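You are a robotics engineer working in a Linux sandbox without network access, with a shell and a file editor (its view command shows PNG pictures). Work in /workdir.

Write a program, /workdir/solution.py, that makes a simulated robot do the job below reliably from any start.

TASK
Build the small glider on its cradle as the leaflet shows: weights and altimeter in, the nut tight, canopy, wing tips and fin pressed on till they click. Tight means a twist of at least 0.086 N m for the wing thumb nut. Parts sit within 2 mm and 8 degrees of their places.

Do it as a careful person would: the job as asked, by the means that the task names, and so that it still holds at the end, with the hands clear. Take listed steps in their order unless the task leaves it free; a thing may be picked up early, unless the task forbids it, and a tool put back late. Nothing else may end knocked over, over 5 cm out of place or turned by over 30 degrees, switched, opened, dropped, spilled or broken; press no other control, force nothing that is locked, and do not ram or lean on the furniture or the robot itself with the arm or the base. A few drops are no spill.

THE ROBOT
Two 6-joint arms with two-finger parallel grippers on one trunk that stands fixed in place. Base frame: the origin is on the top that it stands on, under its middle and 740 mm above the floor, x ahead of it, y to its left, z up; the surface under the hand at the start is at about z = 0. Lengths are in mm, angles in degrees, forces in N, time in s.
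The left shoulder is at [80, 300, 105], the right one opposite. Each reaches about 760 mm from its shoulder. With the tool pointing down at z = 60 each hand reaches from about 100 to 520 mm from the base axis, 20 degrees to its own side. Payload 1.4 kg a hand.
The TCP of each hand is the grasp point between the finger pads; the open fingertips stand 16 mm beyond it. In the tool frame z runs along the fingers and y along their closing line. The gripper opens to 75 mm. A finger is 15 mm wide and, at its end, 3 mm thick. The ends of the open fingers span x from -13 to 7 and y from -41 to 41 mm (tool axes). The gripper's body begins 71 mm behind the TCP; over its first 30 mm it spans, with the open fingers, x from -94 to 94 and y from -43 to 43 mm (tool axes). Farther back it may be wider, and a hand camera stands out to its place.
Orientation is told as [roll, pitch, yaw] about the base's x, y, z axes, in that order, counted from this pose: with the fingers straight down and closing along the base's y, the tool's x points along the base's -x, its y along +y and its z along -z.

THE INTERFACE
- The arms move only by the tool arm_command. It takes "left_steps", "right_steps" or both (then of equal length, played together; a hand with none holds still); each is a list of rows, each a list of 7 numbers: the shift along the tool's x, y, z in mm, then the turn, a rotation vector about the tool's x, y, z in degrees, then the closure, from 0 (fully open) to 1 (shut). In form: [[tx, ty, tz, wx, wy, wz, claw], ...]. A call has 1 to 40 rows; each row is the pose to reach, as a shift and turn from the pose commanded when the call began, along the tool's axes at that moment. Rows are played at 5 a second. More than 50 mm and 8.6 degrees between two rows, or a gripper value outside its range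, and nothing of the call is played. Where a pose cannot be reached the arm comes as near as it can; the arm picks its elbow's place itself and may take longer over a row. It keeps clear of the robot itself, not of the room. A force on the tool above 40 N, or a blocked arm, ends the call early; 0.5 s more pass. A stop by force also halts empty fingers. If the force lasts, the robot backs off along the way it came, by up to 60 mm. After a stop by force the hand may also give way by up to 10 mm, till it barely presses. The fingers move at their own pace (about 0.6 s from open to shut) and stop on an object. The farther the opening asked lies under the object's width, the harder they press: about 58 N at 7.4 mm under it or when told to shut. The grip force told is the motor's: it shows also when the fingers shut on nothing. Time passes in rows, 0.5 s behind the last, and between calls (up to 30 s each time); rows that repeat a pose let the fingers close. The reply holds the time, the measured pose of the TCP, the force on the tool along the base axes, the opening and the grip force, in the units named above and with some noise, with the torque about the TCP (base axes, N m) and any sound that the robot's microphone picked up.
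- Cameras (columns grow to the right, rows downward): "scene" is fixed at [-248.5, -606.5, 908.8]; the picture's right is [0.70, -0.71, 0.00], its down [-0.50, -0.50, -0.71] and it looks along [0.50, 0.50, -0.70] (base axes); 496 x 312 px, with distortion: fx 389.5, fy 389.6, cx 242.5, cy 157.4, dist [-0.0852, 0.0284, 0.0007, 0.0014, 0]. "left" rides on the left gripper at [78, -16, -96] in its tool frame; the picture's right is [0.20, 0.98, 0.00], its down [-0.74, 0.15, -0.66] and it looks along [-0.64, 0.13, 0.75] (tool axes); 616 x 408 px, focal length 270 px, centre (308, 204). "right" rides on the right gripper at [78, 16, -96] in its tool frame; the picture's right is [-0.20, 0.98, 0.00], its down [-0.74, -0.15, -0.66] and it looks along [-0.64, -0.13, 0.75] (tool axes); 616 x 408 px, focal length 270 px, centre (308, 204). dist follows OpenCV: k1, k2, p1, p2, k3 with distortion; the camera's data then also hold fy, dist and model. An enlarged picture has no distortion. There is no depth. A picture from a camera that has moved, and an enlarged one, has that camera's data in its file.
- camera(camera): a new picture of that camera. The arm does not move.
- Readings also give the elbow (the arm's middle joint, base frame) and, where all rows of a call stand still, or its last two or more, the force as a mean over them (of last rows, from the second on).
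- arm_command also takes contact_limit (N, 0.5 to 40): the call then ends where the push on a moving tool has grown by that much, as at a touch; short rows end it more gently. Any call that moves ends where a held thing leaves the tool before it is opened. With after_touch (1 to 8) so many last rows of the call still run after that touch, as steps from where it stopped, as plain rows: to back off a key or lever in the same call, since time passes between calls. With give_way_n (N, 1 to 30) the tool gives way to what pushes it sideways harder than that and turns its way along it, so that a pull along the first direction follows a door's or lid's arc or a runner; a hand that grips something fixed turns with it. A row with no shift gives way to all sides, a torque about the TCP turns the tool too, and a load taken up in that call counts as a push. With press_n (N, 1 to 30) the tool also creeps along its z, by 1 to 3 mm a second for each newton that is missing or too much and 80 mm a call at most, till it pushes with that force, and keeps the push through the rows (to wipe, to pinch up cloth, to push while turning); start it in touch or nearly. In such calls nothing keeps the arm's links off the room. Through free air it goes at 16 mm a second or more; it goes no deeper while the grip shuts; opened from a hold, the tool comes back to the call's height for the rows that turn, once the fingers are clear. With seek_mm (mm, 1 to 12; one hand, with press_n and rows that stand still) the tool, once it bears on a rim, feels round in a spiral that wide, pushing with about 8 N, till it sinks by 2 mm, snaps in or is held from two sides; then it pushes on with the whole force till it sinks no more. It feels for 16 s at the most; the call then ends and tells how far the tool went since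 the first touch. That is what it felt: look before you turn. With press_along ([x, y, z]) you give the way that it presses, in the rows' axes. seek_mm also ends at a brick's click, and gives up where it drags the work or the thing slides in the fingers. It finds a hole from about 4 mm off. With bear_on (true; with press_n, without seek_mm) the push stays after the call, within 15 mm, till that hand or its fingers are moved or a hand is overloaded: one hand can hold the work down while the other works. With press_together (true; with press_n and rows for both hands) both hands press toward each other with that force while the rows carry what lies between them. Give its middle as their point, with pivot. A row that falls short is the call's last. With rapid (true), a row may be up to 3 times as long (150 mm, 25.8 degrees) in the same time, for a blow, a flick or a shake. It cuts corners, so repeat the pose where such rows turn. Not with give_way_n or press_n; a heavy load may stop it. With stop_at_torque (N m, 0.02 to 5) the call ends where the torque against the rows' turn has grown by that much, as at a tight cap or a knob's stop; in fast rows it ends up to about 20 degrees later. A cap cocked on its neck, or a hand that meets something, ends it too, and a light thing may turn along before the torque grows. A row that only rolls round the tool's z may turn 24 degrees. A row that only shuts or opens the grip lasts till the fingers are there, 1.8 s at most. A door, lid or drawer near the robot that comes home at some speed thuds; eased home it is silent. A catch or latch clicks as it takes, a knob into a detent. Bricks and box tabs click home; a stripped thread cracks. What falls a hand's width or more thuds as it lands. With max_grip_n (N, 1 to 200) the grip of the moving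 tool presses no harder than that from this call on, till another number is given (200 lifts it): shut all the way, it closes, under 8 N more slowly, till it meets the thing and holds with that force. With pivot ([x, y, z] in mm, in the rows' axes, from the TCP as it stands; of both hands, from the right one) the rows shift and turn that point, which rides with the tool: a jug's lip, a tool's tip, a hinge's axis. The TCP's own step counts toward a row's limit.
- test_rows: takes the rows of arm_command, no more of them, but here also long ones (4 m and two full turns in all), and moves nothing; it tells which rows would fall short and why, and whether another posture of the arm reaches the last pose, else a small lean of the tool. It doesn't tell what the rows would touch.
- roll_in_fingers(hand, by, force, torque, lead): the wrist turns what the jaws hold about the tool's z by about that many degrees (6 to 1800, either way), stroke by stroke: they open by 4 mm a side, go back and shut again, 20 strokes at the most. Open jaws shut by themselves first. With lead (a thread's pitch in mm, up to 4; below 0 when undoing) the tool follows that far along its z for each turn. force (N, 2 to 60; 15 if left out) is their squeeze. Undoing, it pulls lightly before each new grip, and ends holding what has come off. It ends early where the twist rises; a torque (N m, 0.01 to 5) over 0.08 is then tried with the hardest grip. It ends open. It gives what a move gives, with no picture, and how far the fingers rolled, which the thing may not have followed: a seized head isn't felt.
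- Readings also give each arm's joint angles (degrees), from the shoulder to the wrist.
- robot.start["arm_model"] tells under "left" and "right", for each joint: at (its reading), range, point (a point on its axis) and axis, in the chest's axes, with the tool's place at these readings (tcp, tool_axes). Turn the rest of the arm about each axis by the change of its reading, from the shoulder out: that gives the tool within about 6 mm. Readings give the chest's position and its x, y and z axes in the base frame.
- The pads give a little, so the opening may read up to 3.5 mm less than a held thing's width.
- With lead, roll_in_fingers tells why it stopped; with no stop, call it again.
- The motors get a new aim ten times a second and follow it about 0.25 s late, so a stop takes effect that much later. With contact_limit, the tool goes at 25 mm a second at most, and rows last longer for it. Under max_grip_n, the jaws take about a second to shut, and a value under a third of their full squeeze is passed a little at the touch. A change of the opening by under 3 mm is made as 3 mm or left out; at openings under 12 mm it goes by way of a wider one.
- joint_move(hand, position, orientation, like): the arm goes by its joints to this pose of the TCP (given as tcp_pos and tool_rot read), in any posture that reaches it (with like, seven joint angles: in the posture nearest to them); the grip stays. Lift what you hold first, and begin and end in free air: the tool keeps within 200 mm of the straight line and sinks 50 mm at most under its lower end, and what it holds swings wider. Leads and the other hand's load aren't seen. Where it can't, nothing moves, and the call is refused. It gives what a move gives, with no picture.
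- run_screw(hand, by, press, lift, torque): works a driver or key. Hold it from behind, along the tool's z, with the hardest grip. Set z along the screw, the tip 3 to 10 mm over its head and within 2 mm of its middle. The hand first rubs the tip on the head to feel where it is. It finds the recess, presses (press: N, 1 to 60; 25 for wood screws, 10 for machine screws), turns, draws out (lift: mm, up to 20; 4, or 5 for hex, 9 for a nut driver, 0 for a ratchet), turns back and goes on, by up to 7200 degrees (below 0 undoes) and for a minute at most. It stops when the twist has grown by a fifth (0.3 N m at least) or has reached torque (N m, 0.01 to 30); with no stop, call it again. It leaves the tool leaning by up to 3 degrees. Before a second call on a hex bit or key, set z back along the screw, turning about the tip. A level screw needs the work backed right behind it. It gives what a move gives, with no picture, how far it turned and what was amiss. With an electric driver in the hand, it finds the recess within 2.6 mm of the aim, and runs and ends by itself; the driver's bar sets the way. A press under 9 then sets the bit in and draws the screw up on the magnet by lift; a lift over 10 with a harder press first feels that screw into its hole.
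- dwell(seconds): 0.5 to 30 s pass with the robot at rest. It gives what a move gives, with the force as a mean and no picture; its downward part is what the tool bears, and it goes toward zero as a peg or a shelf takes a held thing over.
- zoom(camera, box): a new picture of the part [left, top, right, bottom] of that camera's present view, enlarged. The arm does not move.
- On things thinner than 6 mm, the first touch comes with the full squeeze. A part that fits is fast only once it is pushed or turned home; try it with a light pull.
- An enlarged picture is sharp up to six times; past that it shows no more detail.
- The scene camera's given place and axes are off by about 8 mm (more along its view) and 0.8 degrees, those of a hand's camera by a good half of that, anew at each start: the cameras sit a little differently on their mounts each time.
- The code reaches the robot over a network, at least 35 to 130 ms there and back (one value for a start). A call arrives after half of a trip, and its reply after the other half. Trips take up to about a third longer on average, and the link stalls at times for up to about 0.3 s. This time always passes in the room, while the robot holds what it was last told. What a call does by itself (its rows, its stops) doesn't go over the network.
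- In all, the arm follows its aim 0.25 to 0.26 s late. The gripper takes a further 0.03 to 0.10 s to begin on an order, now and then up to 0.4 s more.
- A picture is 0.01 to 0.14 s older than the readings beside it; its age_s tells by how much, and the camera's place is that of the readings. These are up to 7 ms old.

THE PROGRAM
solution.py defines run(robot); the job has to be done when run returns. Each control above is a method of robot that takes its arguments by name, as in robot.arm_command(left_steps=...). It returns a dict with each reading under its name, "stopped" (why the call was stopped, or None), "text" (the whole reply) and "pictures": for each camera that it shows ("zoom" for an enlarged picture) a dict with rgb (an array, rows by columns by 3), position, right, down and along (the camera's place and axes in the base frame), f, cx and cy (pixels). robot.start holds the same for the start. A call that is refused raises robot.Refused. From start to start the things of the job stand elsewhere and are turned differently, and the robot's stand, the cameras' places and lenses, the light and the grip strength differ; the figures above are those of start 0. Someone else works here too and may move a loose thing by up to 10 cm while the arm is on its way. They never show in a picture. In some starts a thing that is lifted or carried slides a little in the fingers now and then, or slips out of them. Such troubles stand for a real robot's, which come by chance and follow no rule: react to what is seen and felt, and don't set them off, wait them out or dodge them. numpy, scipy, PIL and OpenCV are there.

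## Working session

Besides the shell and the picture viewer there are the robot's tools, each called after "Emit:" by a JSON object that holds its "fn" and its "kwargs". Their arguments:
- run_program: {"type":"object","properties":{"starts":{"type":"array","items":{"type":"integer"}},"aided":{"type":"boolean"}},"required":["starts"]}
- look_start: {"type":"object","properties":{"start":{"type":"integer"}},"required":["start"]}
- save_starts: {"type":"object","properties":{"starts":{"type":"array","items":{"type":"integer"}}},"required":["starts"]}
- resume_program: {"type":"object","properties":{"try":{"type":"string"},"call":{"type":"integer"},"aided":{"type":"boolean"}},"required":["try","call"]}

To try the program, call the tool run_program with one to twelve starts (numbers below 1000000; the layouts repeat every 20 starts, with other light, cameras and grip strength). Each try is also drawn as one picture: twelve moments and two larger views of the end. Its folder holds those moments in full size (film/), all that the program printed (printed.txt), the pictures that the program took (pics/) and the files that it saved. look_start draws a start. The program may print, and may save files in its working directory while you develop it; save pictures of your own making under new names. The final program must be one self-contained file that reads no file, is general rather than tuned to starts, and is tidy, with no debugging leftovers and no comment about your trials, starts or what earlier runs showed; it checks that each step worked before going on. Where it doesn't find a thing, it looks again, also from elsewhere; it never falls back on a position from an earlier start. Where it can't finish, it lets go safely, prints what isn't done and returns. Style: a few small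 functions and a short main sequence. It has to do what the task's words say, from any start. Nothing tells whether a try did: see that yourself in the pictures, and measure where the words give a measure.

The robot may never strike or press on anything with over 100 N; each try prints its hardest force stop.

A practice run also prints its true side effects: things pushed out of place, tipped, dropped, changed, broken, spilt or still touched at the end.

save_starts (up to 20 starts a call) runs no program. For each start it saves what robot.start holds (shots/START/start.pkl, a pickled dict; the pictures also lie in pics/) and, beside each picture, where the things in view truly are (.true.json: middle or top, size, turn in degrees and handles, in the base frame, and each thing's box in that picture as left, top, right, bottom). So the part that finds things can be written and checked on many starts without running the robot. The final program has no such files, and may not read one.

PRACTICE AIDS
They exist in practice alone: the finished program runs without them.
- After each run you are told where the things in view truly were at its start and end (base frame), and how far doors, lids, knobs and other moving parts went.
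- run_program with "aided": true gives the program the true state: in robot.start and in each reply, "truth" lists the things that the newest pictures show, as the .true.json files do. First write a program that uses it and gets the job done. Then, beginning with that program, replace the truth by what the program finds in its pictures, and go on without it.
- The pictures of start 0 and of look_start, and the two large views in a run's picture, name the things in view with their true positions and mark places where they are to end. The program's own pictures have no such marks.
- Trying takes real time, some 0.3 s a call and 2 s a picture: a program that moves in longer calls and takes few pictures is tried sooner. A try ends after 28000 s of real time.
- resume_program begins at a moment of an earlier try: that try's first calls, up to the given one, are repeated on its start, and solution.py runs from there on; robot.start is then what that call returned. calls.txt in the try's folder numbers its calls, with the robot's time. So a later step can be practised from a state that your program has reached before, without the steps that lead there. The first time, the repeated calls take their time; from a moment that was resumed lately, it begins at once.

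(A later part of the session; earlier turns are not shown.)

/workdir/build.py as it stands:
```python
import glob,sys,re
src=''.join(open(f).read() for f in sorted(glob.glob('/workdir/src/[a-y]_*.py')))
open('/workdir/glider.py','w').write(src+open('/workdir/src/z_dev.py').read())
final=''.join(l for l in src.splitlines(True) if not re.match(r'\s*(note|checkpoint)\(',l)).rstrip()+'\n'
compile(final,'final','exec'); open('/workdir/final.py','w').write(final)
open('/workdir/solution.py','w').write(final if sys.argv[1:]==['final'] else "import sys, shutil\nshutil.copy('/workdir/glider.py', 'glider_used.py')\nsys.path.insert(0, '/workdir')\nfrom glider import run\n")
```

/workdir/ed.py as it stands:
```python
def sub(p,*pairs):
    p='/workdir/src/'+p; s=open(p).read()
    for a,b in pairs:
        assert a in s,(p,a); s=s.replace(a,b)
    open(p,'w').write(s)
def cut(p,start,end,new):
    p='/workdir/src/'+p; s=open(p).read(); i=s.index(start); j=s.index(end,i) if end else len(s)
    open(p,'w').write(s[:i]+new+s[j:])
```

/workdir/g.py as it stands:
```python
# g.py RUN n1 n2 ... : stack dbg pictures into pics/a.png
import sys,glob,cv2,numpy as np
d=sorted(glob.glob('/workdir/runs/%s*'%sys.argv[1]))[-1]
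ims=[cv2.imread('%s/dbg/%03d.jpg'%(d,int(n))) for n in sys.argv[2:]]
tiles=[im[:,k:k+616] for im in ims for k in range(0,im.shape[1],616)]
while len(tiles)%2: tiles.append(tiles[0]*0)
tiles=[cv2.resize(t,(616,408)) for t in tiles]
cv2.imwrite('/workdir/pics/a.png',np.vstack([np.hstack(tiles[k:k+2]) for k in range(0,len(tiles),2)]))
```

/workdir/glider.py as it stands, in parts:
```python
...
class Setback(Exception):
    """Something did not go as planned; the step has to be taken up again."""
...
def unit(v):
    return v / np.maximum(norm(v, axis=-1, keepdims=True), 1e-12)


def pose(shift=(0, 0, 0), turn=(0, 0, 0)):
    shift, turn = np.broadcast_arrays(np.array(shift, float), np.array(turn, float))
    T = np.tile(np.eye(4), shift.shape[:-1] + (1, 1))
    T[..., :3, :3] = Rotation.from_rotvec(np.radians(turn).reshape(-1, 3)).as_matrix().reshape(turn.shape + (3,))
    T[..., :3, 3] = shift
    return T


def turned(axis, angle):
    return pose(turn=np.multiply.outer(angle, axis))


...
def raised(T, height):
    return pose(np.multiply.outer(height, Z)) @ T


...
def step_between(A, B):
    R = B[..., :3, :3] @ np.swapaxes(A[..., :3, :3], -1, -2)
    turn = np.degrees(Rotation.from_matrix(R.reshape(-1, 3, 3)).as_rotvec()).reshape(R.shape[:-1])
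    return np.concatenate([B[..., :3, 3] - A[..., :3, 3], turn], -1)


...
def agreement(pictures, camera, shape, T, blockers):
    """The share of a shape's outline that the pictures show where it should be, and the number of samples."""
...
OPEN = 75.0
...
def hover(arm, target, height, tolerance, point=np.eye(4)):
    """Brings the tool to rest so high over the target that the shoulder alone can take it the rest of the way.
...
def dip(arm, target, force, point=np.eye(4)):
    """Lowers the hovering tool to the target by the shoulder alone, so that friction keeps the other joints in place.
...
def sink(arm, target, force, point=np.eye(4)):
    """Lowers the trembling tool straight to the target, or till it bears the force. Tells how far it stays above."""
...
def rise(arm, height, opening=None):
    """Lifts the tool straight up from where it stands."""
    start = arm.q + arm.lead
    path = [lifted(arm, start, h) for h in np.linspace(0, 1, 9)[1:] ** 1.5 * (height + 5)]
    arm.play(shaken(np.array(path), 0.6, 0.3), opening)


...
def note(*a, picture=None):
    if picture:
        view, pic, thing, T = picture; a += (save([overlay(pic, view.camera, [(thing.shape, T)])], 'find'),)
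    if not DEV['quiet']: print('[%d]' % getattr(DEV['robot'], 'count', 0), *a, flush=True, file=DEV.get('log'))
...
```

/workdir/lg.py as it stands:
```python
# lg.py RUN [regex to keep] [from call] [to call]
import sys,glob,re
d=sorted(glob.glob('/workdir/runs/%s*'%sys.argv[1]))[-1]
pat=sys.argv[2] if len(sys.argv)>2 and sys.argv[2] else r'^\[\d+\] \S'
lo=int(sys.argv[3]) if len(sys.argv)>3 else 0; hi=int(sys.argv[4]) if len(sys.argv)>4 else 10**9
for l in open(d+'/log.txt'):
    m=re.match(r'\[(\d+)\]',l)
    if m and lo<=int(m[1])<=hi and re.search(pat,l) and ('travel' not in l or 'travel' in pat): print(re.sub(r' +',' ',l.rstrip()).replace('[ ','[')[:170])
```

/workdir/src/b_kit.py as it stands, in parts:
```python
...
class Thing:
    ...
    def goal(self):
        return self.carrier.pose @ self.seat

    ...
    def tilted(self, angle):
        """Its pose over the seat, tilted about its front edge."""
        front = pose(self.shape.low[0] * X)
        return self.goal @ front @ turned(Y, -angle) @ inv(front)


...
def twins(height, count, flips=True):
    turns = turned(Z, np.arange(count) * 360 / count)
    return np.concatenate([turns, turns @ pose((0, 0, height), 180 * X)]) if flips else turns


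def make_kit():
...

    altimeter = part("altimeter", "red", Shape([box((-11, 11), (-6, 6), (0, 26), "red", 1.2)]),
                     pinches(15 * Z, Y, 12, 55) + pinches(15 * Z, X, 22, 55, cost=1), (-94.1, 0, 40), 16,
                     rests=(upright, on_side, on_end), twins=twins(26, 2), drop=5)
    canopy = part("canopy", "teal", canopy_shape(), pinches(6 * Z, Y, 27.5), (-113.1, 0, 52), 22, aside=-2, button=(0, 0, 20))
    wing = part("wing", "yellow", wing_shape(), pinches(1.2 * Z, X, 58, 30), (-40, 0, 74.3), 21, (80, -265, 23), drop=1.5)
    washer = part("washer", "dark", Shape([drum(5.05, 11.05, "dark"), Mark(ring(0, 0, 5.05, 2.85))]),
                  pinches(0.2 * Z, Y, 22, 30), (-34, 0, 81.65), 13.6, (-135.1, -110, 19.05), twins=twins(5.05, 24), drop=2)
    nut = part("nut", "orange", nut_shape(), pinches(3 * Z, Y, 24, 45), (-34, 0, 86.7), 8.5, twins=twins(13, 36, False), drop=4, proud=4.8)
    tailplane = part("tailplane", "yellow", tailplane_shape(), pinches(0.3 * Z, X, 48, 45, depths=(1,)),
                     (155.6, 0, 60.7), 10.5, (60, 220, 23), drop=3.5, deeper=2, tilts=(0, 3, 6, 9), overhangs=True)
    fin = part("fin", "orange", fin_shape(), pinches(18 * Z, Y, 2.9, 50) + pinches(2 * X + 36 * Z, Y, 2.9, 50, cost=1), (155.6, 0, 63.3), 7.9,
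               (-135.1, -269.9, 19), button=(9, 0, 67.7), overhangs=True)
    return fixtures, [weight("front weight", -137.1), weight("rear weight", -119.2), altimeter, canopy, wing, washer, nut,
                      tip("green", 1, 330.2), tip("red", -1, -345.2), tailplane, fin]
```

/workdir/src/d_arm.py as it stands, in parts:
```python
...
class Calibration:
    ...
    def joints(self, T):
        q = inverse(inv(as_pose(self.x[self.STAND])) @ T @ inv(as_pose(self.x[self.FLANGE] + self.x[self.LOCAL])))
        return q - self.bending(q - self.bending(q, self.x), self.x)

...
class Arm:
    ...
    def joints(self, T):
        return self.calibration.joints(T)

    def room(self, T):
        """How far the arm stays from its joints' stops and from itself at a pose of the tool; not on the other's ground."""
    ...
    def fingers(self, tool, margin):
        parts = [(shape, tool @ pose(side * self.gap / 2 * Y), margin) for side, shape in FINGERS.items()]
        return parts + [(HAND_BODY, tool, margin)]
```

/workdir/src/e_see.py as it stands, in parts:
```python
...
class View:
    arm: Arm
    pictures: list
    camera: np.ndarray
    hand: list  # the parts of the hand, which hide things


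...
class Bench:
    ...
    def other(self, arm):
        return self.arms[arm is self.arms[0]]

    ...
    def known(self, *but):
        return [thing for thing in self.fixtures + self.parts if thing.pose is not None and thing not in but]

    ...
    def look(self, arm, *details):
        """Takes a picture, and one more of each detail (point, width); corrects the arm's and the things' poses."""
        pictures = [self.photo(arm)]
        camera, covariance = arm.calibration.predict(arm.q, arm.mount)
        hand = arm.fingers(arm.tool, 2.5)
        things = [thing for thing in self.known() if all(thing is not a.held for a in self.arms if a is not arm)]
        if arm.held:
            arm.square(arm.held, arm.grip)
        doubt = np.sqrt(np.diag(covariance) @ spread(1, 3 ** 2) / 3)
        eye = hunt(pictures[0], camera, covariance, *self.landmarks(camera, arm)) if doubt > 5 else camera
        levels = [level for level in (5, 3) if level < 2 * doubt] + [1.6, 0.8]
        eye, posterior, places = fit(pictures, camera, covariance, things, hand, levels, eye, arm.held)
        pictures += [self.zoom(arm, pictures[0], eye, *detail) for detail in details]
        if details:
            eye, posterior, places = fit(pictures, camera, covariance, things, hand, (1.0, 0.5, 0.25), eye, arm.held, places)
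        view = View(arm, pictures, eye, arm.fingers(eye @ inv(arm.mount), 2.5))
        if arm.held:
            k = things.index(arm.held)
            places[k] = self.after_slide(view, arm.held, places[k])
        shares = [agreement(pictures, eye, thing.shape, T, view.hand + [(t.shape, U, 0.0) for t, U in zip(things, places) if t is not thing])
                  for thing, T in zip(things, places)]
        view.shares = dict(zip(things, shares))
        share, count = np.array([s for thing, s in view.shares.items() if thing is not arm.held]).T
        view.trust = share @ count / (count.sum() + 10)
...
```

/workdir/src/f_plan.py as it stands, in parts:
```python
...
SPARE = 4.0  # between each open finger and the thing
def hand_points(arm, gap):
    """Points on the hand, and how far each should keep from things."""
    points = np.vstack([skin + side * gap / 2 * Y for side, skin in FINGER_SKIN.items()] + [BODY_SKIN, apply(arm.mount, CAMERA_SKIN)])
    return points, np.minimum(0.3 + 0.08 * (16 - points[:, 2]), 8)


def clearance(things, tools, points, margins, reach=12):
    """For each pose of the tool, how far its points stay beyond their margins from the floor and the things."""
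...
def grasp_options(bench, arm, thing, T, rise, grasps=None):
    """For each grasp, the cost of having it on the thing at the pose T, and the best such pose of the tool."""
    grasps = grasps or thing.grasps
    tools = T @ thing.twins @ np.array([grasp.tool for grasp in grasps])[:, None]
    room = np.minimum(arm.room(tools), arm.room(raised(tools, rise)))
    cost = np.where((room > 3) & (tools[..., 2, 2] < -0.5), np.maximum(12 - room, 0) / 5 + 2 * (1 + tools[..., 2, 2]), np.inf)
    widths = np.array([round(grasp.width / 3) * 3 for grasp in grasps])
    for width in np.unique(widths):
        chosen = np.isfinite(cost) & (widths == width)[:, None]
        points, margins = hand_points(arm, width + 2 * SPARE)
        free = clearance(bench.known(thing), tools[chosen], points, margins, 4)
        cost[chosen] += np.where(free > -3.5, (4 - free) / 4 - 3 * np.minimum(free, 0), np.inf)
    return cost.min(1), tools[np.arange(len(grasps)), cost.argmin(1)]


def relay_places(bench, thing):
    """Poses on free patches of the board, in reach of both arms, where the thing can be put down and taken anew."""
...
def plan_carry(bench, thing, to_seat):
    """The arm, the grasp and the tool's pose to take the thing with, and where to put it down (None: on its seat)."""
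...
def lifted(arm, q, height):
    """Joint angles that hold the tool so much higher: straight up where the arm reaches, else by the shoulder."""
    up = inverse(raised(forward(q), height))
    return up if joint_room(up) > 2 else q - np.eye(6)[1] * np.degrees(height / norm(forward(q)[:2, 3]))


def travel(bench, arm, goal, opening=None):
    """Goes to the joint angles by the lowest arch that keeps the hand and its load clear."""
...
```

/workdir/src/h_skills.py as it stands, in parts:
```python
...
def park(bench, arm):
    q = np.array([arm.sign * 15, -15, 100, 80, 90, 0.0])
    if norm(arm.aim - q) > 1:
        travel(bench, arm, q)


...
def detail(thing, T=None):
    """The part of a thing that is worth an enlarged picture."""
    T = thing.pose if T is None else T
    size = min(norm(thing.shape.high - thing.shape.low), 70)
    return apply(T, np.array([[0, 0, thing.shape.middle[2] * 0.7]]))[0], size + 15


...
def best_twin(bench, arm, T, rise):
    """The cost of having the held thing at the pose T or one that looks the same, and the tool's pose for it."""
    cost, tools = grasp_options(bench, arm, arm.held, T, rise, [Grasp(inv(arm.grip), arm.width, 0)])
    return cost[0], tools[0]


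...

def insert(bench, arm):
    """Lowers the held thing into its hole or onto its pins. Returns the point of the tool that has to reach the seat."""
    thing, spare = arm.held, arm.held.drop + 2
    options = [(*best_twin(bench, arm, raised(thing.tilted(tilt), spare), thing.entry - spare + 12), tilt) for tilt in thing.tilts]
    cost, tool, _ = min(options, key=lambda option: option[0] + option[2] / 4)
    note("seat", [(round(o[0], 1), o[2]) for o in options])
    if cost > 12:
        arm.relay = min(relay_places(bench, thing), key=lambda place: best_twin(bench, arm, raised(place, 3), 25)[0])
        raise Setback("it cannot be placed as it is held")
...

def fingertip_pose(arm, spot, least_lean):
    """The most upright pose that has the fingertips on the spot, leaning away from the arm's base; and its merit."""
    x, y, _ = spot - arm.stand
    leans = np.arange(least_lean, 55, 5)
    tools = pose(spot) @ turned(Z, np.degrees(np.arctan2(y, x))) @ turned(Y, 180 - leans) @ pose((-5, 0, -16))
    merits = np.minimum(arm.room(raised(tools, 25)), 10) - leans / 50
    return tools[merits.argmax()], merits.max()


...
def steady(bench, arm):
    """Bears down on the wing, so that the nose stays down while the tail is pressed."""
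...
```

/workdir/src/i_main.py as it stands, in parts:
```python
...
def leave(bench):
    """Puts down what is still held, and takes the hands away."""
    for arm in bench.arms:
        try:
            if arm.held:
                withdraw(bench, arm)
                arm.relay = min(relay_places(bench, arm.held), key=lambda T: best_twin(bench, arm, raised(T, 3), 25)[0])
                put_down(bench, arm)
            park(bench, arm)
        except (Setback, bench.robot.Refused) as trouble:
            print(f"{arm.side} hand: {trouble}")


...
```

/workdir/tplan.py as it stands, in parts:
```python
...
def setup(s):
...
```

```bash
cd /workdir && cat > e.py <<'EOF'
from ed import *
sub('e_see.py',
 ("        hand = arm.fingers(arm.tool, 2.5)\n        things = [thing for thing in self.known() if all(thing is not a.held for a in self.arms if a is not arm)]\n",
  "        other = self.other(arm)\n        beyond = other.fingers(other.tool, 2.5) if other.calibration else []\n        hand = arm.fingers(arm.tool, 2.5) + beyond\n        things = self.known(other.held)\n"),
 ("view = View(arm, pictures, eye, arm.fingers(eye @ inv(arm.mount), 2.5))","view = View(arm, pictures, eye, arm.fingers(eye @ inv(arm.mount), 2.5) + beyond)"),
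 ("    hand: list  # the parts of the hand, which hide things","    hand: list  # the parts of the hands, which hide things"))
cut('h_skills.py','def insert(','def fingertip_pose','''def second_opinion(bench, arm):
    """Lets the other hand's camera tell how far the held thing is from this hand's, which sees that poorly."""
    thing, helper = arm.held, bench.other(arm)
    x, y, _ = thing.middle - helper.stand
    if np.hypot(x, y) < 325:
        return
    if helper.opening > 0:
        outward = pose(helper.stand * [1, 1, 0]) @ turned(Z, np.degrees(np.arctan2(y, x)))
        travel(bench, helper, helper.joints(outward @ pose((np.clip(np.hypot(x, y) - 250, 130, 330), 0, 210), 150 * Y)), OPEN)
    view = bench.look(helper, ((thing.middle + thing.goal[:3, 3]) / 2, 100))
    ray, shifts = unit(thing.middle - (arm.tool @ arm.mount)[:3, 3]), np.arange(-8, 8.1, 0.4)
    blockers = bench.blockers(view, thing)
    shares, counts = np.transpose([agreement(view.pictures[1:], view.camera, thing.shape, pose(s * ray) @ thing.pose, blockers) for s in shifts])
    best = (shares > shares.max() - 0.08) & (abs(shifts - shifts[shares.argmax()]) < 2)
    note("second opinion", shifts[best].mean().round(1), best.sum(), shares.max().round(2), np.median(shares).round(2), counts[best].min(), picture=(view, view.pictures[1], thing, pose(shifts[best].mean() * ray) @ thing.pose))
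    if view.trust > 0.55 and shares.max() > max(0.6, np.median(shares) + 0.2) and counts[best].min() > 15:
        thing.pose = pose(shifts[best].mean() * ray) @ thing.pose
        arm.grip = inv(arm.tool) @ thing.pose


def choose_relay(bench, arm):
    arm.relay = min(relay_places(bench, arm.held), key=lambda place: best_twin(bench, arm, raised(place, 3), 25)[0])


def insert(bench, arm):
    """Lowers the held thing into its hole or onto its pins. Returns the point of the tool that has to reach the seat."""
    thing, spare = arm.held, arm.held.drop + 2
    options = [(*best_twin(bench, arm, raised(thing.tilted(tilt), spare), thing.entry - spare + 12), tilt) for tilt in thing.tilts]
    cost, tool, _ = min(options, key=lambda option: option[0] + option[2] / 4)
    note("seat", [(round(o[0], 1), o[2]) for o in options])
    if cost > 12:
        choose_relay(bench, arm)
        raise Setback("it cannot be placed as it is held")
    twin = inv(raised(thing.goal, spare)) @ tool @ arm.grip

    def target(shift, height):
        return pose(shift + height * Z) @ thing.goal @ twin @ inv(arm.grip)

    def look():
        bench.look(arm, (raised(thing.goal, thing.entry)[:3, 3], detail(thing)[1] + 10))
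        return arm.grip @ inv(twin)

    travel(bench, arm, lifted(arm, arm.joints(target(0, thing.entry)), 22))
    depth = unit((thing.goal[:3, 3] - (arm.tool @ arm.mount)[:3, 3]) * [1, 1, 0])
    for offset in np.outer((0, 0, 1.2, -1.2), depth):
        shift = offset + thing.aside * X
        look()
        second_opinion(bench, arm)
        if thing.overhangs and bench.other(arm).opening > 0:
            steady(bench, bench.other(arm))
        hover(arm, target(shift, thing.entry), 7, 1.0, arm.grip @ inv(twin))
        for tolerance in (0.6, 0.7, 0.8):
            point = look()
            if hover(arm, target(shift, thing.entry), 7, tolerance, point):
                break
        dip(arm, target(shift, thing.entry - 3), 6, point)
        sink(arm, target(offset - thing.aside / 2 * X, thing.drop), 7, point)
        point = look()
        off = step_between(thing.goal, arm.tool @ point)
        note("insert", off.round(2))
        if arm.clicked or (off[2] < thing.drop + (5 if thing.button else 2.5) and norm(off[:2]) < 3.5):
            return point[:3, 3]
        rise(arm, thing.entry - off[2] + 14)
    choose_relay(bench, arm)
    raise Setback("it does not go in")


''')
sub('i_main.py',("                arm.relay = min(relay_places(bench, arm.held), key=lambda T: best_twin(bench, arm, raised(T, 3), 25)[0])\n","                choose_relay(bench, arm)\n"))
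sub('h_skills.py',('''    if norm(arm.aim - q) > 1:
        travel(bench, arm, q)''','''    if norm(arm.aim - q) > 1:
        travel(bench, arm, q, None if arm.held else OPEN)'''))
sub('f_plan.py',("np.minimum(0.3 + 0.08 * (16 - points[:, 2]), 8)","np.minimum(0.3 + 0.06 * (16 - points[:, 2]), 8)"),
 ('''        points, margins = hand_points(arm, width + 2 * SPARE)
        free = clearance(bench.known(thing), tools[chosen], points, margins, 4)
        cost[chosen] += np.where(free > -3.5, (4 - free) / 4 - 3 * np.minimum(free, 0), np.inf)''',
  '''        free = clearance(bench.known(thing), tools[chosen], *hand_points(arm, width + 5), 5)
        cost[chosen] += np.where(free > -4, (5 - free) / 4 - 2 * np.minimum(free - 1, 0), np.inf)'''))
sub('b_kit.py',("twins=twins(13, 36, False)","twins=twins(13, 72, False)"))
EOF
python e.py && python build.py && cat > t.py <<'EOF'
from tplan import *
for s,k in ((5,6),):
    b,F=setup(s); p=b.parts[k]; print(s,F)
    for q in b.parts[:6]: q.pose=q.goal
    for arm in b.arms:
        c,tools=grasp_options(b,arm,p,p.pose,30)
        for i in np.argsort(c+[g.cost for g in p.grasps])[:5]:
            if np.isfinite(c[i]):
                g=p.grasps[i]; T=tools[i]
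                print('  ',arm.side,round(c[i],1),round(g.cost,1),'z in thing',g.tool[:3,2].round(2),'z world',T[:3,2].round(2),'q',arm.joints(T).round(0),'room',arm.room(T).round(1),clearance(b.known(p),T[None],*hand_points(arm,29)).round(1),clearance(b.known(p),T[None],hand_points(arm,29)[0],0).round(1))
    for leg in range(4):
        arm,g,T,place=plan_carry(b,p,True)
        print(arm.side,g.tool[:3,2].round(2),T[:3,2].round(2),None if place is None else (place[:3,3].round(0),place[:3,2].round(2)))
        if place is None: break
        p.pose=place
EOF
python t.py; python tplan.py 0 1 5 8 10 13
```

```text
5 [413.   0.   0.]
   left 5.9 2.6 z in thing [ 0.64  0.   -0.77] z world [ 0.23 -0.6  -0.77] q [-22.  44.  70.  36. 118.  40.] room 48.2 [-0.9] [0.7]
   left 5.9 2.6 z in thing [-0.64  0.   -0.77] z world [ 0.23 -0.6  -0.77] q [-22.  44.  70.  36. 118.  40.] room 48.2 [-0.9] [0.7]
   left 12.0 2.0 z in thing [ 0.57  0.   -0.82] z world [ 0.21 -0.54 -0.82] q [-23.  48.  62.  44. 114.  40.] room 40.0 [-3.7] [-1.7]
   left 12.0 2.0 z in thing [-0.57  0.   -0.82] z world [ 0.21 -0.54 -0.82] q [-23.  48.  62.  44. 114.  40.] room 40.0 [-3.7] [-1.7]
   left 12.6 3.2 z in thing [-0.71  0.   -0.71] z world [ 0.46 -0.53 -0.71] q [-24.  36.  89.  13. 108.  18.] room 66.8 [-3.9] [-2.9]
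   right 11.8 2.6 z in thing [ 0.64  0.   -0.77] z world [ 0.31  0.56 -0.77] q [ 31.  51.  59.  34.  72. -23.] room 36.8 [-3.6] [-0.1]
   right 11.8 2.6 z in thing [-0.64  0.   -0.77] z world [ 0.31  0.56 -0.77] q [ 31.  51.  59.  34.  72. -23.] room 36.8 [-3.6] [-0.1]
[0] plan nut 8.9 5.9 2.6 0.5 0.1 0
left [ 0.64  0.   -0.77] [ 0.23 -0.6  -0.77] None
0 [363. -50.] fron:l5 rear:r0 alti:l10 cano:r0 wing:r10 wash:r10 nut:r10 gree:l5 red :r0 tail:r40 fin:r5>r30 3s
1 [ 413. -100.] fron: rear: alti:l30 cano:r20 wing:r10 wash:r10 nut:r10 gree:l10 red :r0 tail:r45 fin:r30 1s
5 [413.   0.] fron:l0 rear: alti:l10 cano:l0>l10 wing:r20 wash:l15 nut:l40 gree:l5 red :r5 tail:l15>r30 fin:r45 3s
8 [413.   0.] fron: rear: alti:l10 cano:l10 wing:r20 wash:l15 nut:r10 gree:l5 red :r5 tail:l15>r30 fin:r45 2s
10 [ 413. -150.] fron:r0 rear:r0 alti:r20 cano:l25 wing:r0 wash:r5 nut: gree:l15 red :r0 tail:r35 fin:r30 1s
13 [ 363. -100.] fron: rear: alti: cano:l10 wing:r5 wash:r5 nut:FAIL gree:l5 red :r0 tail:r30 fin:r0>r25 2s
```

Emit:
{"fn": "run_program", "kwargs": {"starts": [41,50]}}

```text
start 41: the program ran to its end; ended at 384 s after 253 calls; force stops 0; side effects: none; picture: runs/037_start41/film.png
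truly, at the start (base frame, mm): altimeter middle [359.0, 30.0, 22.0], turned -78.0 degrees; yellow wing middle [493.0, -365.0, 29.0], turned -90.0 degrees; black wing washer middle [278.0, -210.0, 22.0], turned -90.0 degrees; tailplane middle [473.0, 120.0, 25.0], turned -90.0 degrees; teal canopy middle [359.0, 130.0, 20.0], turned 0.0 degrees; wing thumb nut middle [424.0, -289.0, 16.0], turned 114.0 degrees; green wing tip middle [348.0, 272.0, 38.0], turned -90.0 degrees; red wing tip middle [348.0, -487.0, 38.0], turned -90.0 degrees; white fuselage middle [413.0, -100.0, 65.0], turned -90.0 degrees; small glider leaflet middle [639.0, 215.0, 142.0], turned -90.0 degrees; glider rigging board middle [473.0, -70.0, 37.0], turned -90.0 degrees; red terry cloth middle [327.0, -697.0, 20.0], its own corners [[317.0, -671.0, 3.0], [431.0, -672.0, 3.0], [440.0, -700.0, 3.0], [245.0, -630.0, 3.0]], 26% lying open; orange t-shirt middle [572.0, -690.0, 35.0], its own corners (two of the hem, then the upper outer ends) [[491.0, -685.0, 2.0], [567.0, -667.0, 1.0], [588.0, -788.0, 1.0], [511.0, -617.0, 3.0]], the middle of its top edge [664.0, -743.0, 2.0], 17% lying open
truly, at the end (base frame, mm): altimeter middle [320.0, -100.0, 53.0], turned -90.0 degrees; yellow wing middle [493.0, -365.0, 29.0], turned -90.0 degrees; black wing washer middle [278.0, -210.0, 22.0], turned -90.0 degrees; tailplane middle [473.0, 120.0, 25.0], turned -90.0 degrees; teal canopy middle [359.0, 130.0, 20.0], turned 0.0 degrees; wing thumb nut middle [424.0, -289.0, 16.0], turned 114.0 degrees; green wing tip middle [348.0, 272.0, 38.0], turned -90.0 degrees; red wing tip middle [348.0, -487.0, 38.0], turned -90.0 degrees; orange fin middle [281.0, -370.0, 53.0], turned -90.0 degrees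; white fuselage middle [413.0, -100.0, 65.0], turned -90.0 degrees; glider rigging board middle [473.0, -70.0, 37.0], turned -90.0 degrees; red terry cloth middle [327.0, -697.0, 20.0], its own corners [[317.0, -671.0, 3.0], [431.0, -672.0, 3.0], [440.0, -700.0, 3.0], [245.0, -630.0, 3.0]], 26% lying open; small glider leaflet middle [639.0, 215.0, 142.0], turned -90.0 degrees
canopy: it is not where it was
canopy: it is not where it was
canopy: it is not where it was
canopy: it is not where it was
canopy: it is not where it was
canopy: it is not where it was
giving up on the canopy
Not done: canopy, wing, washer, nut, green wing tip, red wing tip, tailplane, fin
real 281 s, cpu 17 s

start 50: the program ran to its end; ended at 630 s after 427 calls; force stops 0; side effects: none; picture: runs/037_start50/film.png
truly, at the start (base frame, mm): brass nose weight middle [150.0, -105.0, 13.0], turned -72.0 degrees; brass nose weight middle [213.0, -53.0, 22.0], turned -14.0 degrees; altimeter middle [410.0, 77.0, 22.0], turned -55.0 degrees; yellow wing middle [493.0, -415.0, 29.0], turned -90.0 degrees; tailplane middle [473.0, 70.0, 25.0], turned -90.0 degrees; teal canopy middle [280.0, 64.0, 20.0], turned 165.0 degrees; green wing tip middle [348.0, 222.0, 38.0], turned -90.0 degrees; red wing tip middle [348.0, -537.0, 38.0], turned -90.0 degrees; orange fin middle [281.0, -420.0, 53.0], turned -90.0 degrees; small glider leaflet middle [639.0, 165.0, 142.0], turned -90.0 degrees; red terry cloth middle [327.0, -747.0, 20.0], its own corners [[317.0, -721.0, 3.0], [431.0, -722.0, 3.0], [440.0, -750.0, 3.0], [245.0, -680.0, 3.0]], 26% lying open; white fuselage middle [413.0, -150.0, 65.0], turned -90.0 degrees; yellow polishing cloth middle [83.0, -899.0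, 24.0], its own corners [[163.0, -875.0, 3.0], [142.0, -949.0, 10.0], [102.0, -955.0, 1.0], [57.0, -816.0, 2.0]], 22% lying open; grey sock middle [261.0, -920.0, 29.0], its own corners (two of the hem, then the upper outer ends) [[235.0, -956.0, 5.0], [290.0, -904.0, 9.0], [248.0, -885.0, 10.0], [293.0, -879.0, 10.0]], the middle of its top edge [259.0, -959.0, 35.0], 21% lying open; glider rigging board middle [473.0, -120.0, 37.0], turned -90.0 degrees; orange t-shirt middle [572.0, -740.0, 35.0], its own corners (two of the hem, then the upper outer ends) [[491.0, -735.0, 2.0], [567.0, -717.0, 1.0], [588.0, -838.0, 1.0], [511.0, -667.0, 3.0]], the middle of its top edge [664.0, -793.0, 2.0], 17% lying open
truly, at the end (base frame, mm): yellow wing middle [493.0, -415.0, 29.0], turned -90.0 degrees; black wing washer middle [278.0, -260.0, 22.0], turned -90.0 degrees; tailplane middle [473.0, 70.0, 25.0], turned -90.0 degrees; teal canopy middle [302.0, -150.0, 63.0], turned -90.0 degrees; wing thumb nut middle [426.0, -391.0, 16.0], turned -59.0 degrees; green wing tip middle [348.0, 221.0, 38.0], turned -90.0 degrees; red wing tip middle [348.0, -536.0, 38.0], turned -90.0 degrees; orange fin middle [281.0, -420.0, 53.0], turned -90.0 degrees; white fuselage middle [415.0, -150.0, 67.0], turned -90.0 degrees; glider rigging board middle [473.0, -120.0, 37.0], turned -90.0 degrees; small glider leaflet middle [639.0, 165.0, 142.0], turned -90.0 degrees; red terry cloth middle [327.0, -747.0, 20.0], its own corners [[317.0, -721.0, 3.0], [431.0, -722.0, 3.0], [440.0, -750.0, 3.0], [245.0, -680.0, 3.0]], 26% lying open
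altimeter: the fingers met something
canopy: it does not sit in its place
canopy: it does not click
canopy: it does not click
canopy: it does not click
canopy: it does not click
canopy: it does not click
giving up on the canopy
Not done: canopy, wing, washer, nut, green wing tip, red wing tip, tailplane, fin
real 606 s, cpu 27 s
```

```bash
cd /workdir && python lg.py 037_start41 '^\[\d+\]  ?\S' | cut -c1-150 | head -90
```

```text
[4] look #1 l trust 0.93 [-25.8 33.4 -1.2 2. -0.3 -3.4]
[9] look #2 r trust 0.91 [-22.2 20.6 -4.6 -4.1 2.1 5. ]
[10] CHECKPOINT ready
[12] look #3 r trust 0.88 [8.5 -1.2 -1.5 -0.4 -0.1 -0.6]
[13] find front weight [[0.96, 0.96, 0.85], [0.85, 0.85, 0.88], [0.84, 0.84, 0.89]] [-171.6 188.8 9. 0. -0. 1.5] #4
[14] find rear weight [[0.97, 0.97, 1.0], [0.6, 0.6, 1.0], [0.57, 0.57, 1.0]] [-243. 87.7 0. 0. -0. -1.5] #5
[15] find altimeter [[0.96, 0.96, 1.0], [0.79, 0.79, 1.0], [0.95, 0.95, 1.0], [0.65, 0.65, 0.87]] [-53.4 130.3 8.8 -0. -0. 11.7] #6
[16] find canopy [[0.92, 0.92, 0.87], [0.64, 0.64, 0.94], [0.93, 0.93, 0.87], [0.67, 0.67, 0.88]] [-53.1 230.7 8.7 -0.1 0.1 90. ] #7
[18] look #8 r trust 0.94 [-0.8 -0.5 -0.4 -0.1 -0.1 -0. ]
[19] find front weight [[1.44, 0.97, 1.0], [0.89, 0.68, 1.0], [0.73, 0.54, 1.0]] [-171.7 189.3 9. -0. -0. 1.1] #9
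[21] look #10 r trust 0.92 [0.4 1.2 -0.1 -0.1 0.4 0. ]
[22] find rear weight [[1.45, 0.98, 1.0], [0.73, 0.65, 1.0], [0.65, 0.55, 1.0]] [-243.2 88.1 0. -0. 0. -0.3] #11
[24] look #12 r trust 0.94 [-1.9 0.5 0.7 0. -0.1 0.4]
[25] find altimeter [[1.43, 0.98, 1.0], [1.15, 0.72, 1.0], [1.43, 0.98, 1.0], [0.84, 0.54, 1.0]] [-53.9 130.2 8.8 -0. 0. 11.7] #13
[28] look #14 l trust 0.92 [1.7 1.4 0.8 0.3 0.1 -0.1]
[29] find canopy [[1.2, 0.76, 1.0], [1.2, 0.76, 1.0], [1.03, 0.63, 1.0], [0.98, 0.57, 1.0]] [-53.5 229.9 8.7 0. 0. 90.5] #15
[31] look #16 l trust 0.93 [-0.5 -1.8 0.3 -0.3 -0.3 -0.1]
[32] find nut [[0.93, 0.93, 0.82]] [10.9 -189. 9. -0. -0. -0. ] #17
[35] look #18 r trust 0.93 [3.6 -3.8 -0.6 0.3 0. -0.5]
[36] find nut [[1.41, 0.97, 1.0]] [11. -188.8 9. 0. -0. -6.5] #19
[36] CHECKPOINT survey
[36] plan front weight 0.3 0.0 0.0 0.3 0.3 0
[40] look #20 r trust 0.89 [0.7 -1.8 -0.8 -0.1 0.4 0.3]
[45] look #21 r trust 0.91 [-1.4 0.2 -0.1 0.1 0.1 0.2]
[49] gap 10.4 12
[51] look #22 r trust 0.87 [-0.3 0.2 0.5 0.1 -0. 0. ]
[51] grip [0.97 0.22 0.23 -0.11 -0.1 0.04] True
[52] CHECKPOINT p0_0
[52] seat [(np.float64(0.0), 0)]
[56] look #23 r trust 0.94 [-1. 1.2 0.4 0.1 0.1 0.1] front:0.98/59 grip [0. 0. -0. 0. -0.1 -0. ]
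[59] look #24 l trust 0.93 [0.6 0.5 -0.4 0.2 -0.2 0.1] wing:0.68/48
[59] second opinion 0.6 4 1.0 0.12 42.0 #25
[64] look #26 r trust 0.94 [0.4 -0.2 -0.3 0. 0. -0.1] front:0.98/56 grip [0.1 0.1 0.1 -0. 0.3 -0. ]
[68] look #27 r trust 0.93 [0.5 -0.5 0. -0. 0.1 -0.1] front:0.99/57 grip [0. -0. -0. 0. 0. 0.]
[73] look #28 r trust 0.93 [-0.2 0.1 0.3 0. -0.1 0. ] grip [0. 0. 0. 0. 0. 0.]
[73] insert [-0.92 -0.46 4.22 -0.22 0.03 -0.11]
[73] CHECKPOINT in0
[78] look #29 r trust 0.95 [0.5 0. -0.3 0. 0.1 -0.1]
[78] CHECKPOINT p0_1
[78] seated [-0.33 -0.13 1.37 0.29 -0.59 -0.13] None
[78] CHECKPOINT p0_2
[78] plan rear weight 0.3 0.0 0.0 0.3 0.3 0
[82] look #30 r trust 0.93 [0.7 -1.2 0.2 -0. -0.1 0. ]
[85] look #31 r trust 0.93 [-0.8 0.6 -0.3 0. 0. 0.1]
[91] gap 10.4 12
[93] look #32 r trust 0.88 [0.1 0.2 0.4 0.1 0.1 -0. ]
[93] grip [-0.07 0.19 0.67 0.05 0.05 -0.06] True
[94] CHECKPOINT p1_0
[94] seat [(np.float64(0.0), 0)]
[97] look #33 r trust 0.95 [-0.5 1.3 -0.2 -0.1 0. 0.3] rear :0.92/55 grip [0. 0. 0.1 -0.1 0.1 0.1]
[100] look #34 l trust 0.92 [0.2 0.1 -0.1 0.1 -0. 0.1] wing:0.63/68
[100] second opinion 0.0 5 1.0 0.04 42.0 #35
[105] look #36 r trust 0.96 [0.5 -0.3 -0.2 -0. 0. -0.2] rear :0.97/55 grip [0.1 -0. 0. -0. 0.2 0. ]
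[111] look #37 r trust 0.96 [-0.4 0.1 0.1 -0.1 -0.1 0. ] rear :1.00/54 grip [0. -0. -0. 0. 0.1 0. ]
[116] look #38 r trust 0.95 [0.7 -0.6 0.5 0.2 0. -0.2] grip [0. 0. 0. 0. 0. 0.]
[116] insert [-0.54 0.31 4.41 -0.06 0.37 -0.12]
[116] CHECKPOINT in1
[121] look #39 r trust 0.95 [0.2 0. -0.7 -0. -0.1 0. ]
[121] CHECKPOINT p1_1
[121] seated [0.02 0.06 0.99 0.1 -0.21 0.08] None
[121] CHECKPOINT p1_2
[121] plan altimeter 2.8 0.3 1.4 1.0 0.3 0
[126] look #40 l trust 0.96 [0.6 -0.5 0.2 -0.1 0.2 0. ]
[129] look #41 l trust 0.97 [1. 0.6 -0.3 -0. 0. 0.1]
[133] gap 10.9 12
[135] look #42 l trust 0.97 [-0.7 -1.1 0.1 -0.1 0. -0.2]
[135] grip [1. -0.17 0.16 0.2 -0.51 -0.15] True
[136] CHECKPOINT p2_0
[136] seat [(np.float64(0.9), 0)]
[139] look #43 l trust 0.91 [0.7 1.2 -0.6 0.1 -0.1 0.1] altim:0.97/68 grip [0. 0. 0. -0.2 -0.2 0.2]
[143] look #44 l trust 0.92 [-0.5 -0.3 0. 0. 0. 0. ] altim:0.97/60 grip [-0. -0. -0. 0. -0.2 -0. ]
[149] look #45 l trust 0.93 [0.2 0.2 -0.2 0.1 0.1 -0.1] altim:0.99/24 grip [0. -0.1 0.1 -0.1 -0.1 -0. ]
[149] insert [-0.2 0.42 5.3 0.3 -0.02 -0.15]
[149] CHECKPOINT in2
[154] look #46 l trust 0.95 [-0.3 -0.3 -0.4 0. -0. 0.1]
[154] CHECKPOINT p2_1
[154] seated [0.1 0.1 -0.22 -0.07 0.07 0.29] None
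[154] CHECKPOINT p2_2
[154] plan canopy 0.9 0.1 0.6 0.1 0.0 0
[160] look #47 r trust 0.92 [0.9 -3.3 -0.2 -0.1 -0. -0.2]
[165] look #48 r trust 0.89 [-0.2 1.1 -0.3 -0. 0.1 0.1] canop:0.53/103
[165] SETBACK canopy it is not where it was
[173] look #49 l trust 0.96 [-0.5 1.1 1.3 0.1 -0.2 0.2]
[173] plan canopy 0.9 0.1 0.6 0.1 0.0 0
[178] look #50 r trust 0.91 [0.2 -1.2 0.2 -0. -0.1 -0.1]
[182] look #51 r trust 0.89 [-1.4 1.8 -0.2 -0.1 0.1 0.2] canop:0.53/105
[182] SETBACK canopy it is not where it was
[190] look #52 l trust 0.96 [0.1 0.1 0.1 -0. -0. -0. ]
[190] plan canopy 0.9 0.1 0.6 0.1 0.0 0
[195] look #53 r trust 0.91 [1.5 -1.9 0.1 0.2 -0. -0.2]
```

```bash
cd /workdir && python lg.py 037_start50 '' | cut -c1-150 | head -70
```

```text
[10] CHECKPOINT ready
[13] find front weight [[0.91, 0.91, 1.0], [0.66, 0.66, 1.0], [0.18, 0.18, 1.0]] [-200. 97.1 9. 0. 0. 2.4] #4
[14] find rear weight [[-0.35, -0.35, 0.91], [-0.21, -0.21, 1.0], [-0.33, -0.33, 0.96]] [-202.6 127.9 14.9 -69.6 69.1 69.6] #5
[15] find rear weight [[-0.32, -0.32, 0.65], [-0.18, -0.18, 1.0], [-0.36, -0.36, 0.93]] [-202.9 28.9 14.9 -69.3 69.3 69.3] #6
[16] find altimeter [[0.96, 0.96, 0.67], [0.91, 0.91, 0.68], [0.64, 0.64, 0.56], [0.67, 0.67, 0.59]] [-2. 227.6 8.8 0. -0. 36.7] #7
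[17] find canopy [[0.79, 0.79, 0.56], [0.67, 0.67, 0.5], [0.61, 0.61, 0.58], [0.63, 0.63, 0.53]] [-132.6 214.9 8.8 -0. -0. -104.5] #8
[20] find front weight [[0.06, 0.06, 0.0], [0.02, 0.02, 0.0], [-0.11, -0.11, 0.0]] [-154.7 420.2 14.9 -114. 24.2 114. ] #10
[21] find front weight [[0.3, 0.3, 0.0], [0.29, 0.29, 0.0], [0.22, 0.22, 0.0]] [-145.6 454.9 14.9 -106.7 34.7 106.7] #11
[24] find front weight [[0.09, 0.09, 0.0], [0.07, 0.07, 0.0], [0.0, 0.0, 0.0]] [-224. 417.4 5.9 -98.9 44. 98.9] #13
[25] find front weight [[1.33, 0.92, 1.0], [0.93, 0.76, 1.0], [0.25, 0.25, 1.0]] [-199.8 97.2 9. 0. -0. 0.7] #14
[29] find altimeter [[1.45, 0.99, 1.0], [0.88, 0.59, 1.0], [0.67, 0.53, 1.0], [0.44, 0.44, 1.0]] [-2.6 227. 8.8 0. 0. 35.3] #16
[32] find canopy [[1.34, 0.96, 1.0], [1.06, 0.73, 1.0], [0.85, 0.64, 1.0], [1.34, 0.96, 1.0]] [-132.3 213.9 8.8 -0. 0. -104.9] #18
[35] find rear weight [[0.97, 0.97, 1.0], [0.76, 0.76, 1.0], [0.75, 0.75, 1.0]] [-262.4 45.9 0. -0. -0. 1.7] #20
[38] find rear weight [[1.43, 0.98, 1.0], [0.84, 0.73, 1.0], [0.73, 0.59, 1.0]] [-262.6 45.3 0. 0. -0. -0.4] #22
[42] find nut [[0.96, 0.96, 0.69]] [13.4 -241.2 9. -0. -0. -0.5] #24
[45] find nut [[1.43, 0.97, 1.0]] [13.1 -240.8 9. -0. -0. 0.3] #26
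[45] CHECKPOINT survey
[45] plan front weight 0.3 0.0 0.0 0.3 0.3 0
[55] gap 10.5 12
[57] grip [0.55 0.13 -0.29 0.07 0.19 0.1 ] True
[58] CHECKPOINT p0_0
[58] seat [(np.float64(0.0), 0)]
[64] second opinion 0.0 5 1.0 0.08 40.0 #32
[82] insert [-0.45 0.26 5.42 0.16 0.17 -0.06]
[82] CHECKPOINT in0
[87] CHECKPOINT p0_1
[87] seated [-0.31 0.18 1.47 0.2 -0.29 0.05] None
[87] CHECKPOINT p0_2
[87] plan rear weight 0.3 0.0 0.0 0.3 0.3 0
[97] gap 10.5 12
[99] grip [-0.5 0.25 -1.14 -0.02 -0.51 -0.13] True
[100] CHECKPOINT p1_0
[100] seat [(np.float64(0.1), 0)]
[106] second opinion 0.8 5 1.0 0.1 39.0 #43
[120] insert [-0.09 -0.03 4.55 -0.05 0.09 -0.11]
[120] CHECKPOINT in1
[125] CHECKPOINT p1_1
[125] seated [0.12 -0.04 1.39 0.36 -0.2 0.25] None
[125] CHECKPOINT p1_2
[125] plan altimeter 1.2 0.1 0.6 0.4 0.3 0
[138] SETBACK altimeter the fingers met something
[145] plan altimeter 1.2 0.1 0.6 0.4 0.3 0
[158] gap 10.9 12
[160] grip [-0.11 0.05 -0.9 0. -0.18 -0.1 ] True
[161] CHECKPOINT p2_1
[161] seat [(np.float64(0.1), 0)]
[167] second opinion -0.8 3 1.0 0.1 74.0 #56
[182] insert [-0.53 -0.04 3.79 0.06 0.06 0.02]
[182] CHECKPOINT in2
[187] CHECKPOINT p2_2
[187] seated [0.1 -0.06 0.06 0.23 0.08 -0.86] None
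[187] CHECKPOINT p2_3
[187] plan canopy 1.4 0.2 1.0 0.2 0.0 0
[200] gap 27.3 27.5
[202] grip [1.5 -0.44 0.47 -0.16 0.07 -1.61] True
[203] CHECKPOINT p3_0
[203] seat [(np.float64(0.5), 0)]
[234] insert [0.19 0.26 3.55 0.49 0.48 -0.22]
[234] CHECKPOINT in3
[238] REPLY arm_command {'heard': 'snap'} ['heard: snap']
[243] CHECKPOINT p3_1
[243] seated [-0.09 0.14 3.52 -0.01 0.69 0.17] False
[243] SETBACK canopy it does not sit in its place
[251] plan canopy 0.0 0.0 0.0 0.0 0.0 0
[260] gap 27.3 27.5
[262] grip [-0.61 -0.12 -0.41 0.06 -0.19 0.21] True
[263] CHECKPOINT p3_3
[263] seat [(np.float64(0.0), 0)]
[269] second opinion 0.2 2 0.76 0.11 175.0 #75
[287] insert [3.07 0.44 1.07 0.1 -0.48 0.12]
```

```bash
cd /workdir && python lg.py 037_start50 '.' 125 139; python lg.py 037_start50 '.' 203 262; python g.py 037_start41 47 48; cp pics/a.png pics/b.png; python g.py 037_start50 69 70 71
```

```text
[125] look #47 r trust 0.95 [0.3 -0.1 -0.5 -0.1 0. -0. ]
[125] CHECKPOINT p1_1
[125] seated [0.12 -0.04 1.39 0.36 -0.2 0.25] None
[125] CHECKPOINT p1_2
[125] plan altimeter 1.2 0.1 0.6 0.4 0.3 0
[129] look #48 r trust 0.91 [0.1 -2.1 -0.5 0.2 -0. 0.2]
[129] hover 0 [1.27 5.23 -0.01 2.21 -3.21 -0.64] above 10.6 lead [-0. 0. -0.16 0.11 -0.03 0.06]
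[130] hover 1 [0.07 0.51 -0. 0.27 -0.38 -0.09] above -6.8 lead [0.03 -0.5 0.2 -0.24 0.03 0.12]
[131] hover 2 [-0.11 0.18 -0.01 -0.1 -0. 0.08] above -1.6 lead [0.04 -0.5 0.12 -0.17 0.05 0.09]
[133] look #49 r trust 0.89 [-0.4 1.2 0.8 0.1 0. 0.1]
[133] hover 0 [1.02 -0.49 -0.01 0.22 -0.65 -0.83] above 5.2 lead [0.04 0. 0.12 -0.17 0.05 0.09]
[134] hover 1 [0.57 -0.06 -0. -0.09 0.09 -0. ] above -4.0 lead [0.02 -0.07 -0.08 -0.03 0.04 0.07]
[135] hover 2 [-0.99 -1.65 -0.01 -0.34 0.18 0.08] above -0.5 lead [0.01 -0.07 -0.03 0.11 0.06 0.02]
[136] hover 3 [-0.45 0.41 -0. 0.12 0.1 0.13] above -1.3 lead [0.02 -0.07 -0. 0.08 -0.02 0. ]
[136] dip above 12.7 [-1.3 -0.7 -12.7 -1. 1.1 0.1] [-0.9 -0.3 -0.4] [0.03 -0.23 0.03 0.05 -0.13 -0.03]
[137] dip above 5.4 [-0.2 -0.8 -5.4 -0.4 0.4 0. ] [-0.9 -0.4 1.1] [-0.05 1. 0.24 -0.11 -0.05 -0.01]
[138] dip above -2.6 [0.5 0.5 2.6 0.4 -0.2 0. ] [0.4 -0.1 0.7] [-0.03 0.84 -0.05 0.03 -0.07 0. ]
[138] SETBACK altimeter the fingers met something
[203] CHECKPOINT p3_0
[203] seat [(np.float64(0.5), 0)]
[208] look #64 l trust 0.93 [-1. -2.5 -1.9 0.1 -0.2 0.1] canop:1.00/148 grip [-0.1 0. -0. 0.4 -0.9 1. ]
[208] hover 0 [-0.56 0.99 -0.09 -2.95 -1.83 0.04] above 17.4 lead [-0.04 0. 0.21 -0.27 0.11 -0. ]
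[209] hover 1 [0.75 0.02 0.01 0.03 -0.49 0.2 ] above -9.3 lead [-0.08 -0.39 0.23 -0.32 -0.1 -0.1 ]
[210] hover 2 [0.94 -1.55 -0. 0.2 -0.11 -0.19] above -6.4 lead [-0.06 -0.45 -0.14 -0.15 -0.15 0. ]
[211] hover 3 [0.6 0.92 -0.02 0.26 0.08 0.02] above -2.4 lead [-0.02 -0.45 -0.22 -0.02 -0.13 0.04]
[212] hover 4 [0.78 -0.68 -0.02 -0.16 -0.06 0.12] above -1.8 lead [0. -0.45 -0.29 -0.05 -0.15 0.02]
[213] hover 5 [0.25 0.87 -0.02 -0.01 -0.01 0.21] above -0.1 lead [0.02 -0.45 -0.22 -0.06 -0.16 -0.06]
[215] look #65 l trust 0.91 [-0.9 0.4 -1.3 0.1 0.1 -0.2] canop:0.99/141 grip [-0.4 -0. 0. -0.1 -0.2 0.1]
[215] hover 0 [1.8 0.54 -0.02 0.16 -0.23 0.6 ] above -1.5 lead [0.02 0. -0.22 -0.06 -0.16 -0.06]
[216] hover 1 [0.1 0.81 -0.04 0.19 0.01 0.15] above 3.2 lead [0.02 0.22 -0.31 0.08 -0.18 -0.12]
[217] hover 2 [-0.56 -1.03 -0.03 -0.1 0.06 -0.18] above 1.8 lead [0. 0.22 -0.34 0.04 -0.14 -0.07]
[218] hover 3 [-0.95 -0.44 -0.03 -0.14 0.05 -0.18] above 2.2 lead [-0.04 0.22 -0.19 -0.08 -0.1 -0.03]
[219] hover 4 [-0.82 -0.28 -0.02 -0.02 0.02 -0.13] above -1.0 lead [-0.07 0.22 -0.14 -0.11 -0.09 -0.02]
[220] hover 5 [0.25 -0.34 -0.02 -0.16 0. 0.03] above -0.6 lead [-0.06 0.22 -0.1 -0.2 -0.08 -0.02]
[222] look #66 l trust 0.93 [-0.1 -0.4 0.6 -0. -0.1 0. ] canop:1.00/142 grip [-0.2 -0. 0. -0. -0.5 0. ]
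[222] hover 0 [0.44 -0.07 -0.03 -0.2 -0.52 0.08] above 0.1 lead [-0.06 0. -0.1 -0.2 -0.08 -0.02]
[222] dip above 10.0 [0.5 0.3 -10. 0.6 -0.3 0.1] [-0.1 0.7 0.2] [-0.04 0.15 -0.04 -0.32 -0.06 -0.02]
[223] dip above 1.7 [0.6 1. -1.7 -0.1 -0.6 0.1] [0.1 2.3 -0.2] [-0.01 0.64 -0.06 -0.04 -0.12 0. ]
[224] dip above 1.7 [0.8 1.1 -1.7 -0.1 -0.5 0.1] [0.1 0.3 0.2] [0.02 0.85 -0.02 -0.07 -0.11 0.03]
[225] dip above -2.0 [0.9 0.4 2. -0.6 -0.7 0.1] [-0.4 3.5 -0.9] [0.01 0.68 -0.11 -0.11 -0.11 -0. ]
[225] sink above 17.0 push 0.0 [3.9 0.4 -17. -0.6 -0.7 0.1] [-0.4 3.5 -0.9] [0.01 0.68 -0.11 -0.11 -0.11 -0. ]
[226] sink above 9.6 push 0.0 [1. 1.5 -9.6 0. -0.1 0. ] [0.6 -1.2 1.8] [0.08 -0.08 0.5 -0.48 -0.12 0.13]
[227] sink above 6.8 push 0.0 [-0.1 1.8 -6.8 0.3 0.4 0.1] [0.2 0.7 1.2] [0.09 0.3 0.63 -0.56 0.3 -0.02]
[228] sink above 6.5 push 0.0 [-1. 1.5 -6.5 0.4 1.1 0.2] [-1.3 -3.2 3.3] [0.18 0.7 0.12 -0.17 0.96 -0.15]
[229] sink above 2.7 push 2.5 [0.6 -0.9 -2.7 -0.3 0.3 0.1] [-0.3 0.6 1.8] [0.1 1.28 -0.13 0.62 2. -0.01]
[230] sink above 2.9 push 1.5 [0.6 -0.4 -2.9 -0.2 0.3 0.2] [0. 1.8 1.1] [0.1 0.99 0.4 -0.32 1.28 -0.06]
[231] sink above 1.7 push 4.0 [1.4 -0.2 -1.7 -0.1 0.1 0.1] [-1. 1.1 5.1] [0.12 1.81 0.79 0.36 2.76 0.09]
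[232] sink above 0.7 push 6.5 [2.1 0.3 -0.7 -0.1 -0. 0.1] [-0.2 -0.3 7.6] [0.15 2.46 1.5 0.81 4.22 0.18]
[234] look #67 l trust 0.91 [0.8 0.8 2.6 0.2 -0.5 0. ] canop:0.96/126 grip [0. -0.1 0.1 -0.1 -0.9 0.2]
[234] insert [0.19 0.26 3.55 0.49 0.48 -0.22]
[234] CHECKPOINT in3
[235] press 6 [0.3 2.9 4.6] [-113.24 0.05 55.31]
[236] press 9 [0.1 1.7 8.9] [-113.43 -0.06 54.02]
[237] press 12 [-0.7 2. 10.4] [-114.29 0.24 52.94]
[238] REPLY arm_command {'heard': 'snap'} ['heard: snap']
[238] press 15 [-2.8 0.2 13. ] [-115.18 0.12 50.67]
[243] look #68 l trust 0.91 [-1.4 -0.9 -2.7 -0.2 0.4 -0. ]
[243] CHECKPOINT p3_1
[243] seated [-0.09 0.14 3.52 -0.01 0.69 0.17] False
[243] SETBACK canopy it does not sit in its place
[251] look #69 r trust 0.93 [0.1 -0.8 0.4 -0. -0.2 -0.1]
[251] plan canopy 0.0 0.0 0.0 0.0 0.0 0
[254] look #70 r trust 0.93 [0.1 1.2 -0.1 0.1 -0.1 0.4]
[254] hover 0 [0.78 -0.55 -0.04 3.69 -6.44 -0.98] above 20.1 lead [0. 0. 0. 0. 0. 0.]
[255] hover 1 [1.08 0.52 -0.02 0.26 -0.5 -0.12] above -1.6 lead [-0.01 0. 0.09 -0.22 0. 0.04]
[257] look #71 r trust 0.91 [-0.3 -1. -0.5 -0. 0.2 -0.2]
[257] hover 0 [1.62 1.81 -0.03 0.55 -2.04 0.26] above 3.9 lead [-0.01 0. 0.09 -0.22 0. 0.04]
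[258] hover 1 [-0.09 -0.43 -0.02 -0.18 0.07 0.01] above -2.1 lead [-0.01 0. 0.07 -0.16 0.05 0.04]
[258] dip above 11.9 [-0.8 -0.9 -11.9 -1.4 2.4 -0. ] [0. 0.3 0.4] [-0. -0.28 0.02 -0.07 0.13 0.04]
[259] dip above -1.0 [0.3 -0.2 1. -0.1 -0.1 0. ] [-1.8 -0.8 0.9] [0. 0.3 -0.14 0.03 0.14 0.01]
[260] gap 27.3 27.5
[262] look #72 r trust 0.92 [0.2 0.5 0.6 -0. -0.1 -0. ]
[262] grip [-0.61 -0.12 -0.41 0.06 -0.19 0.21] True
```

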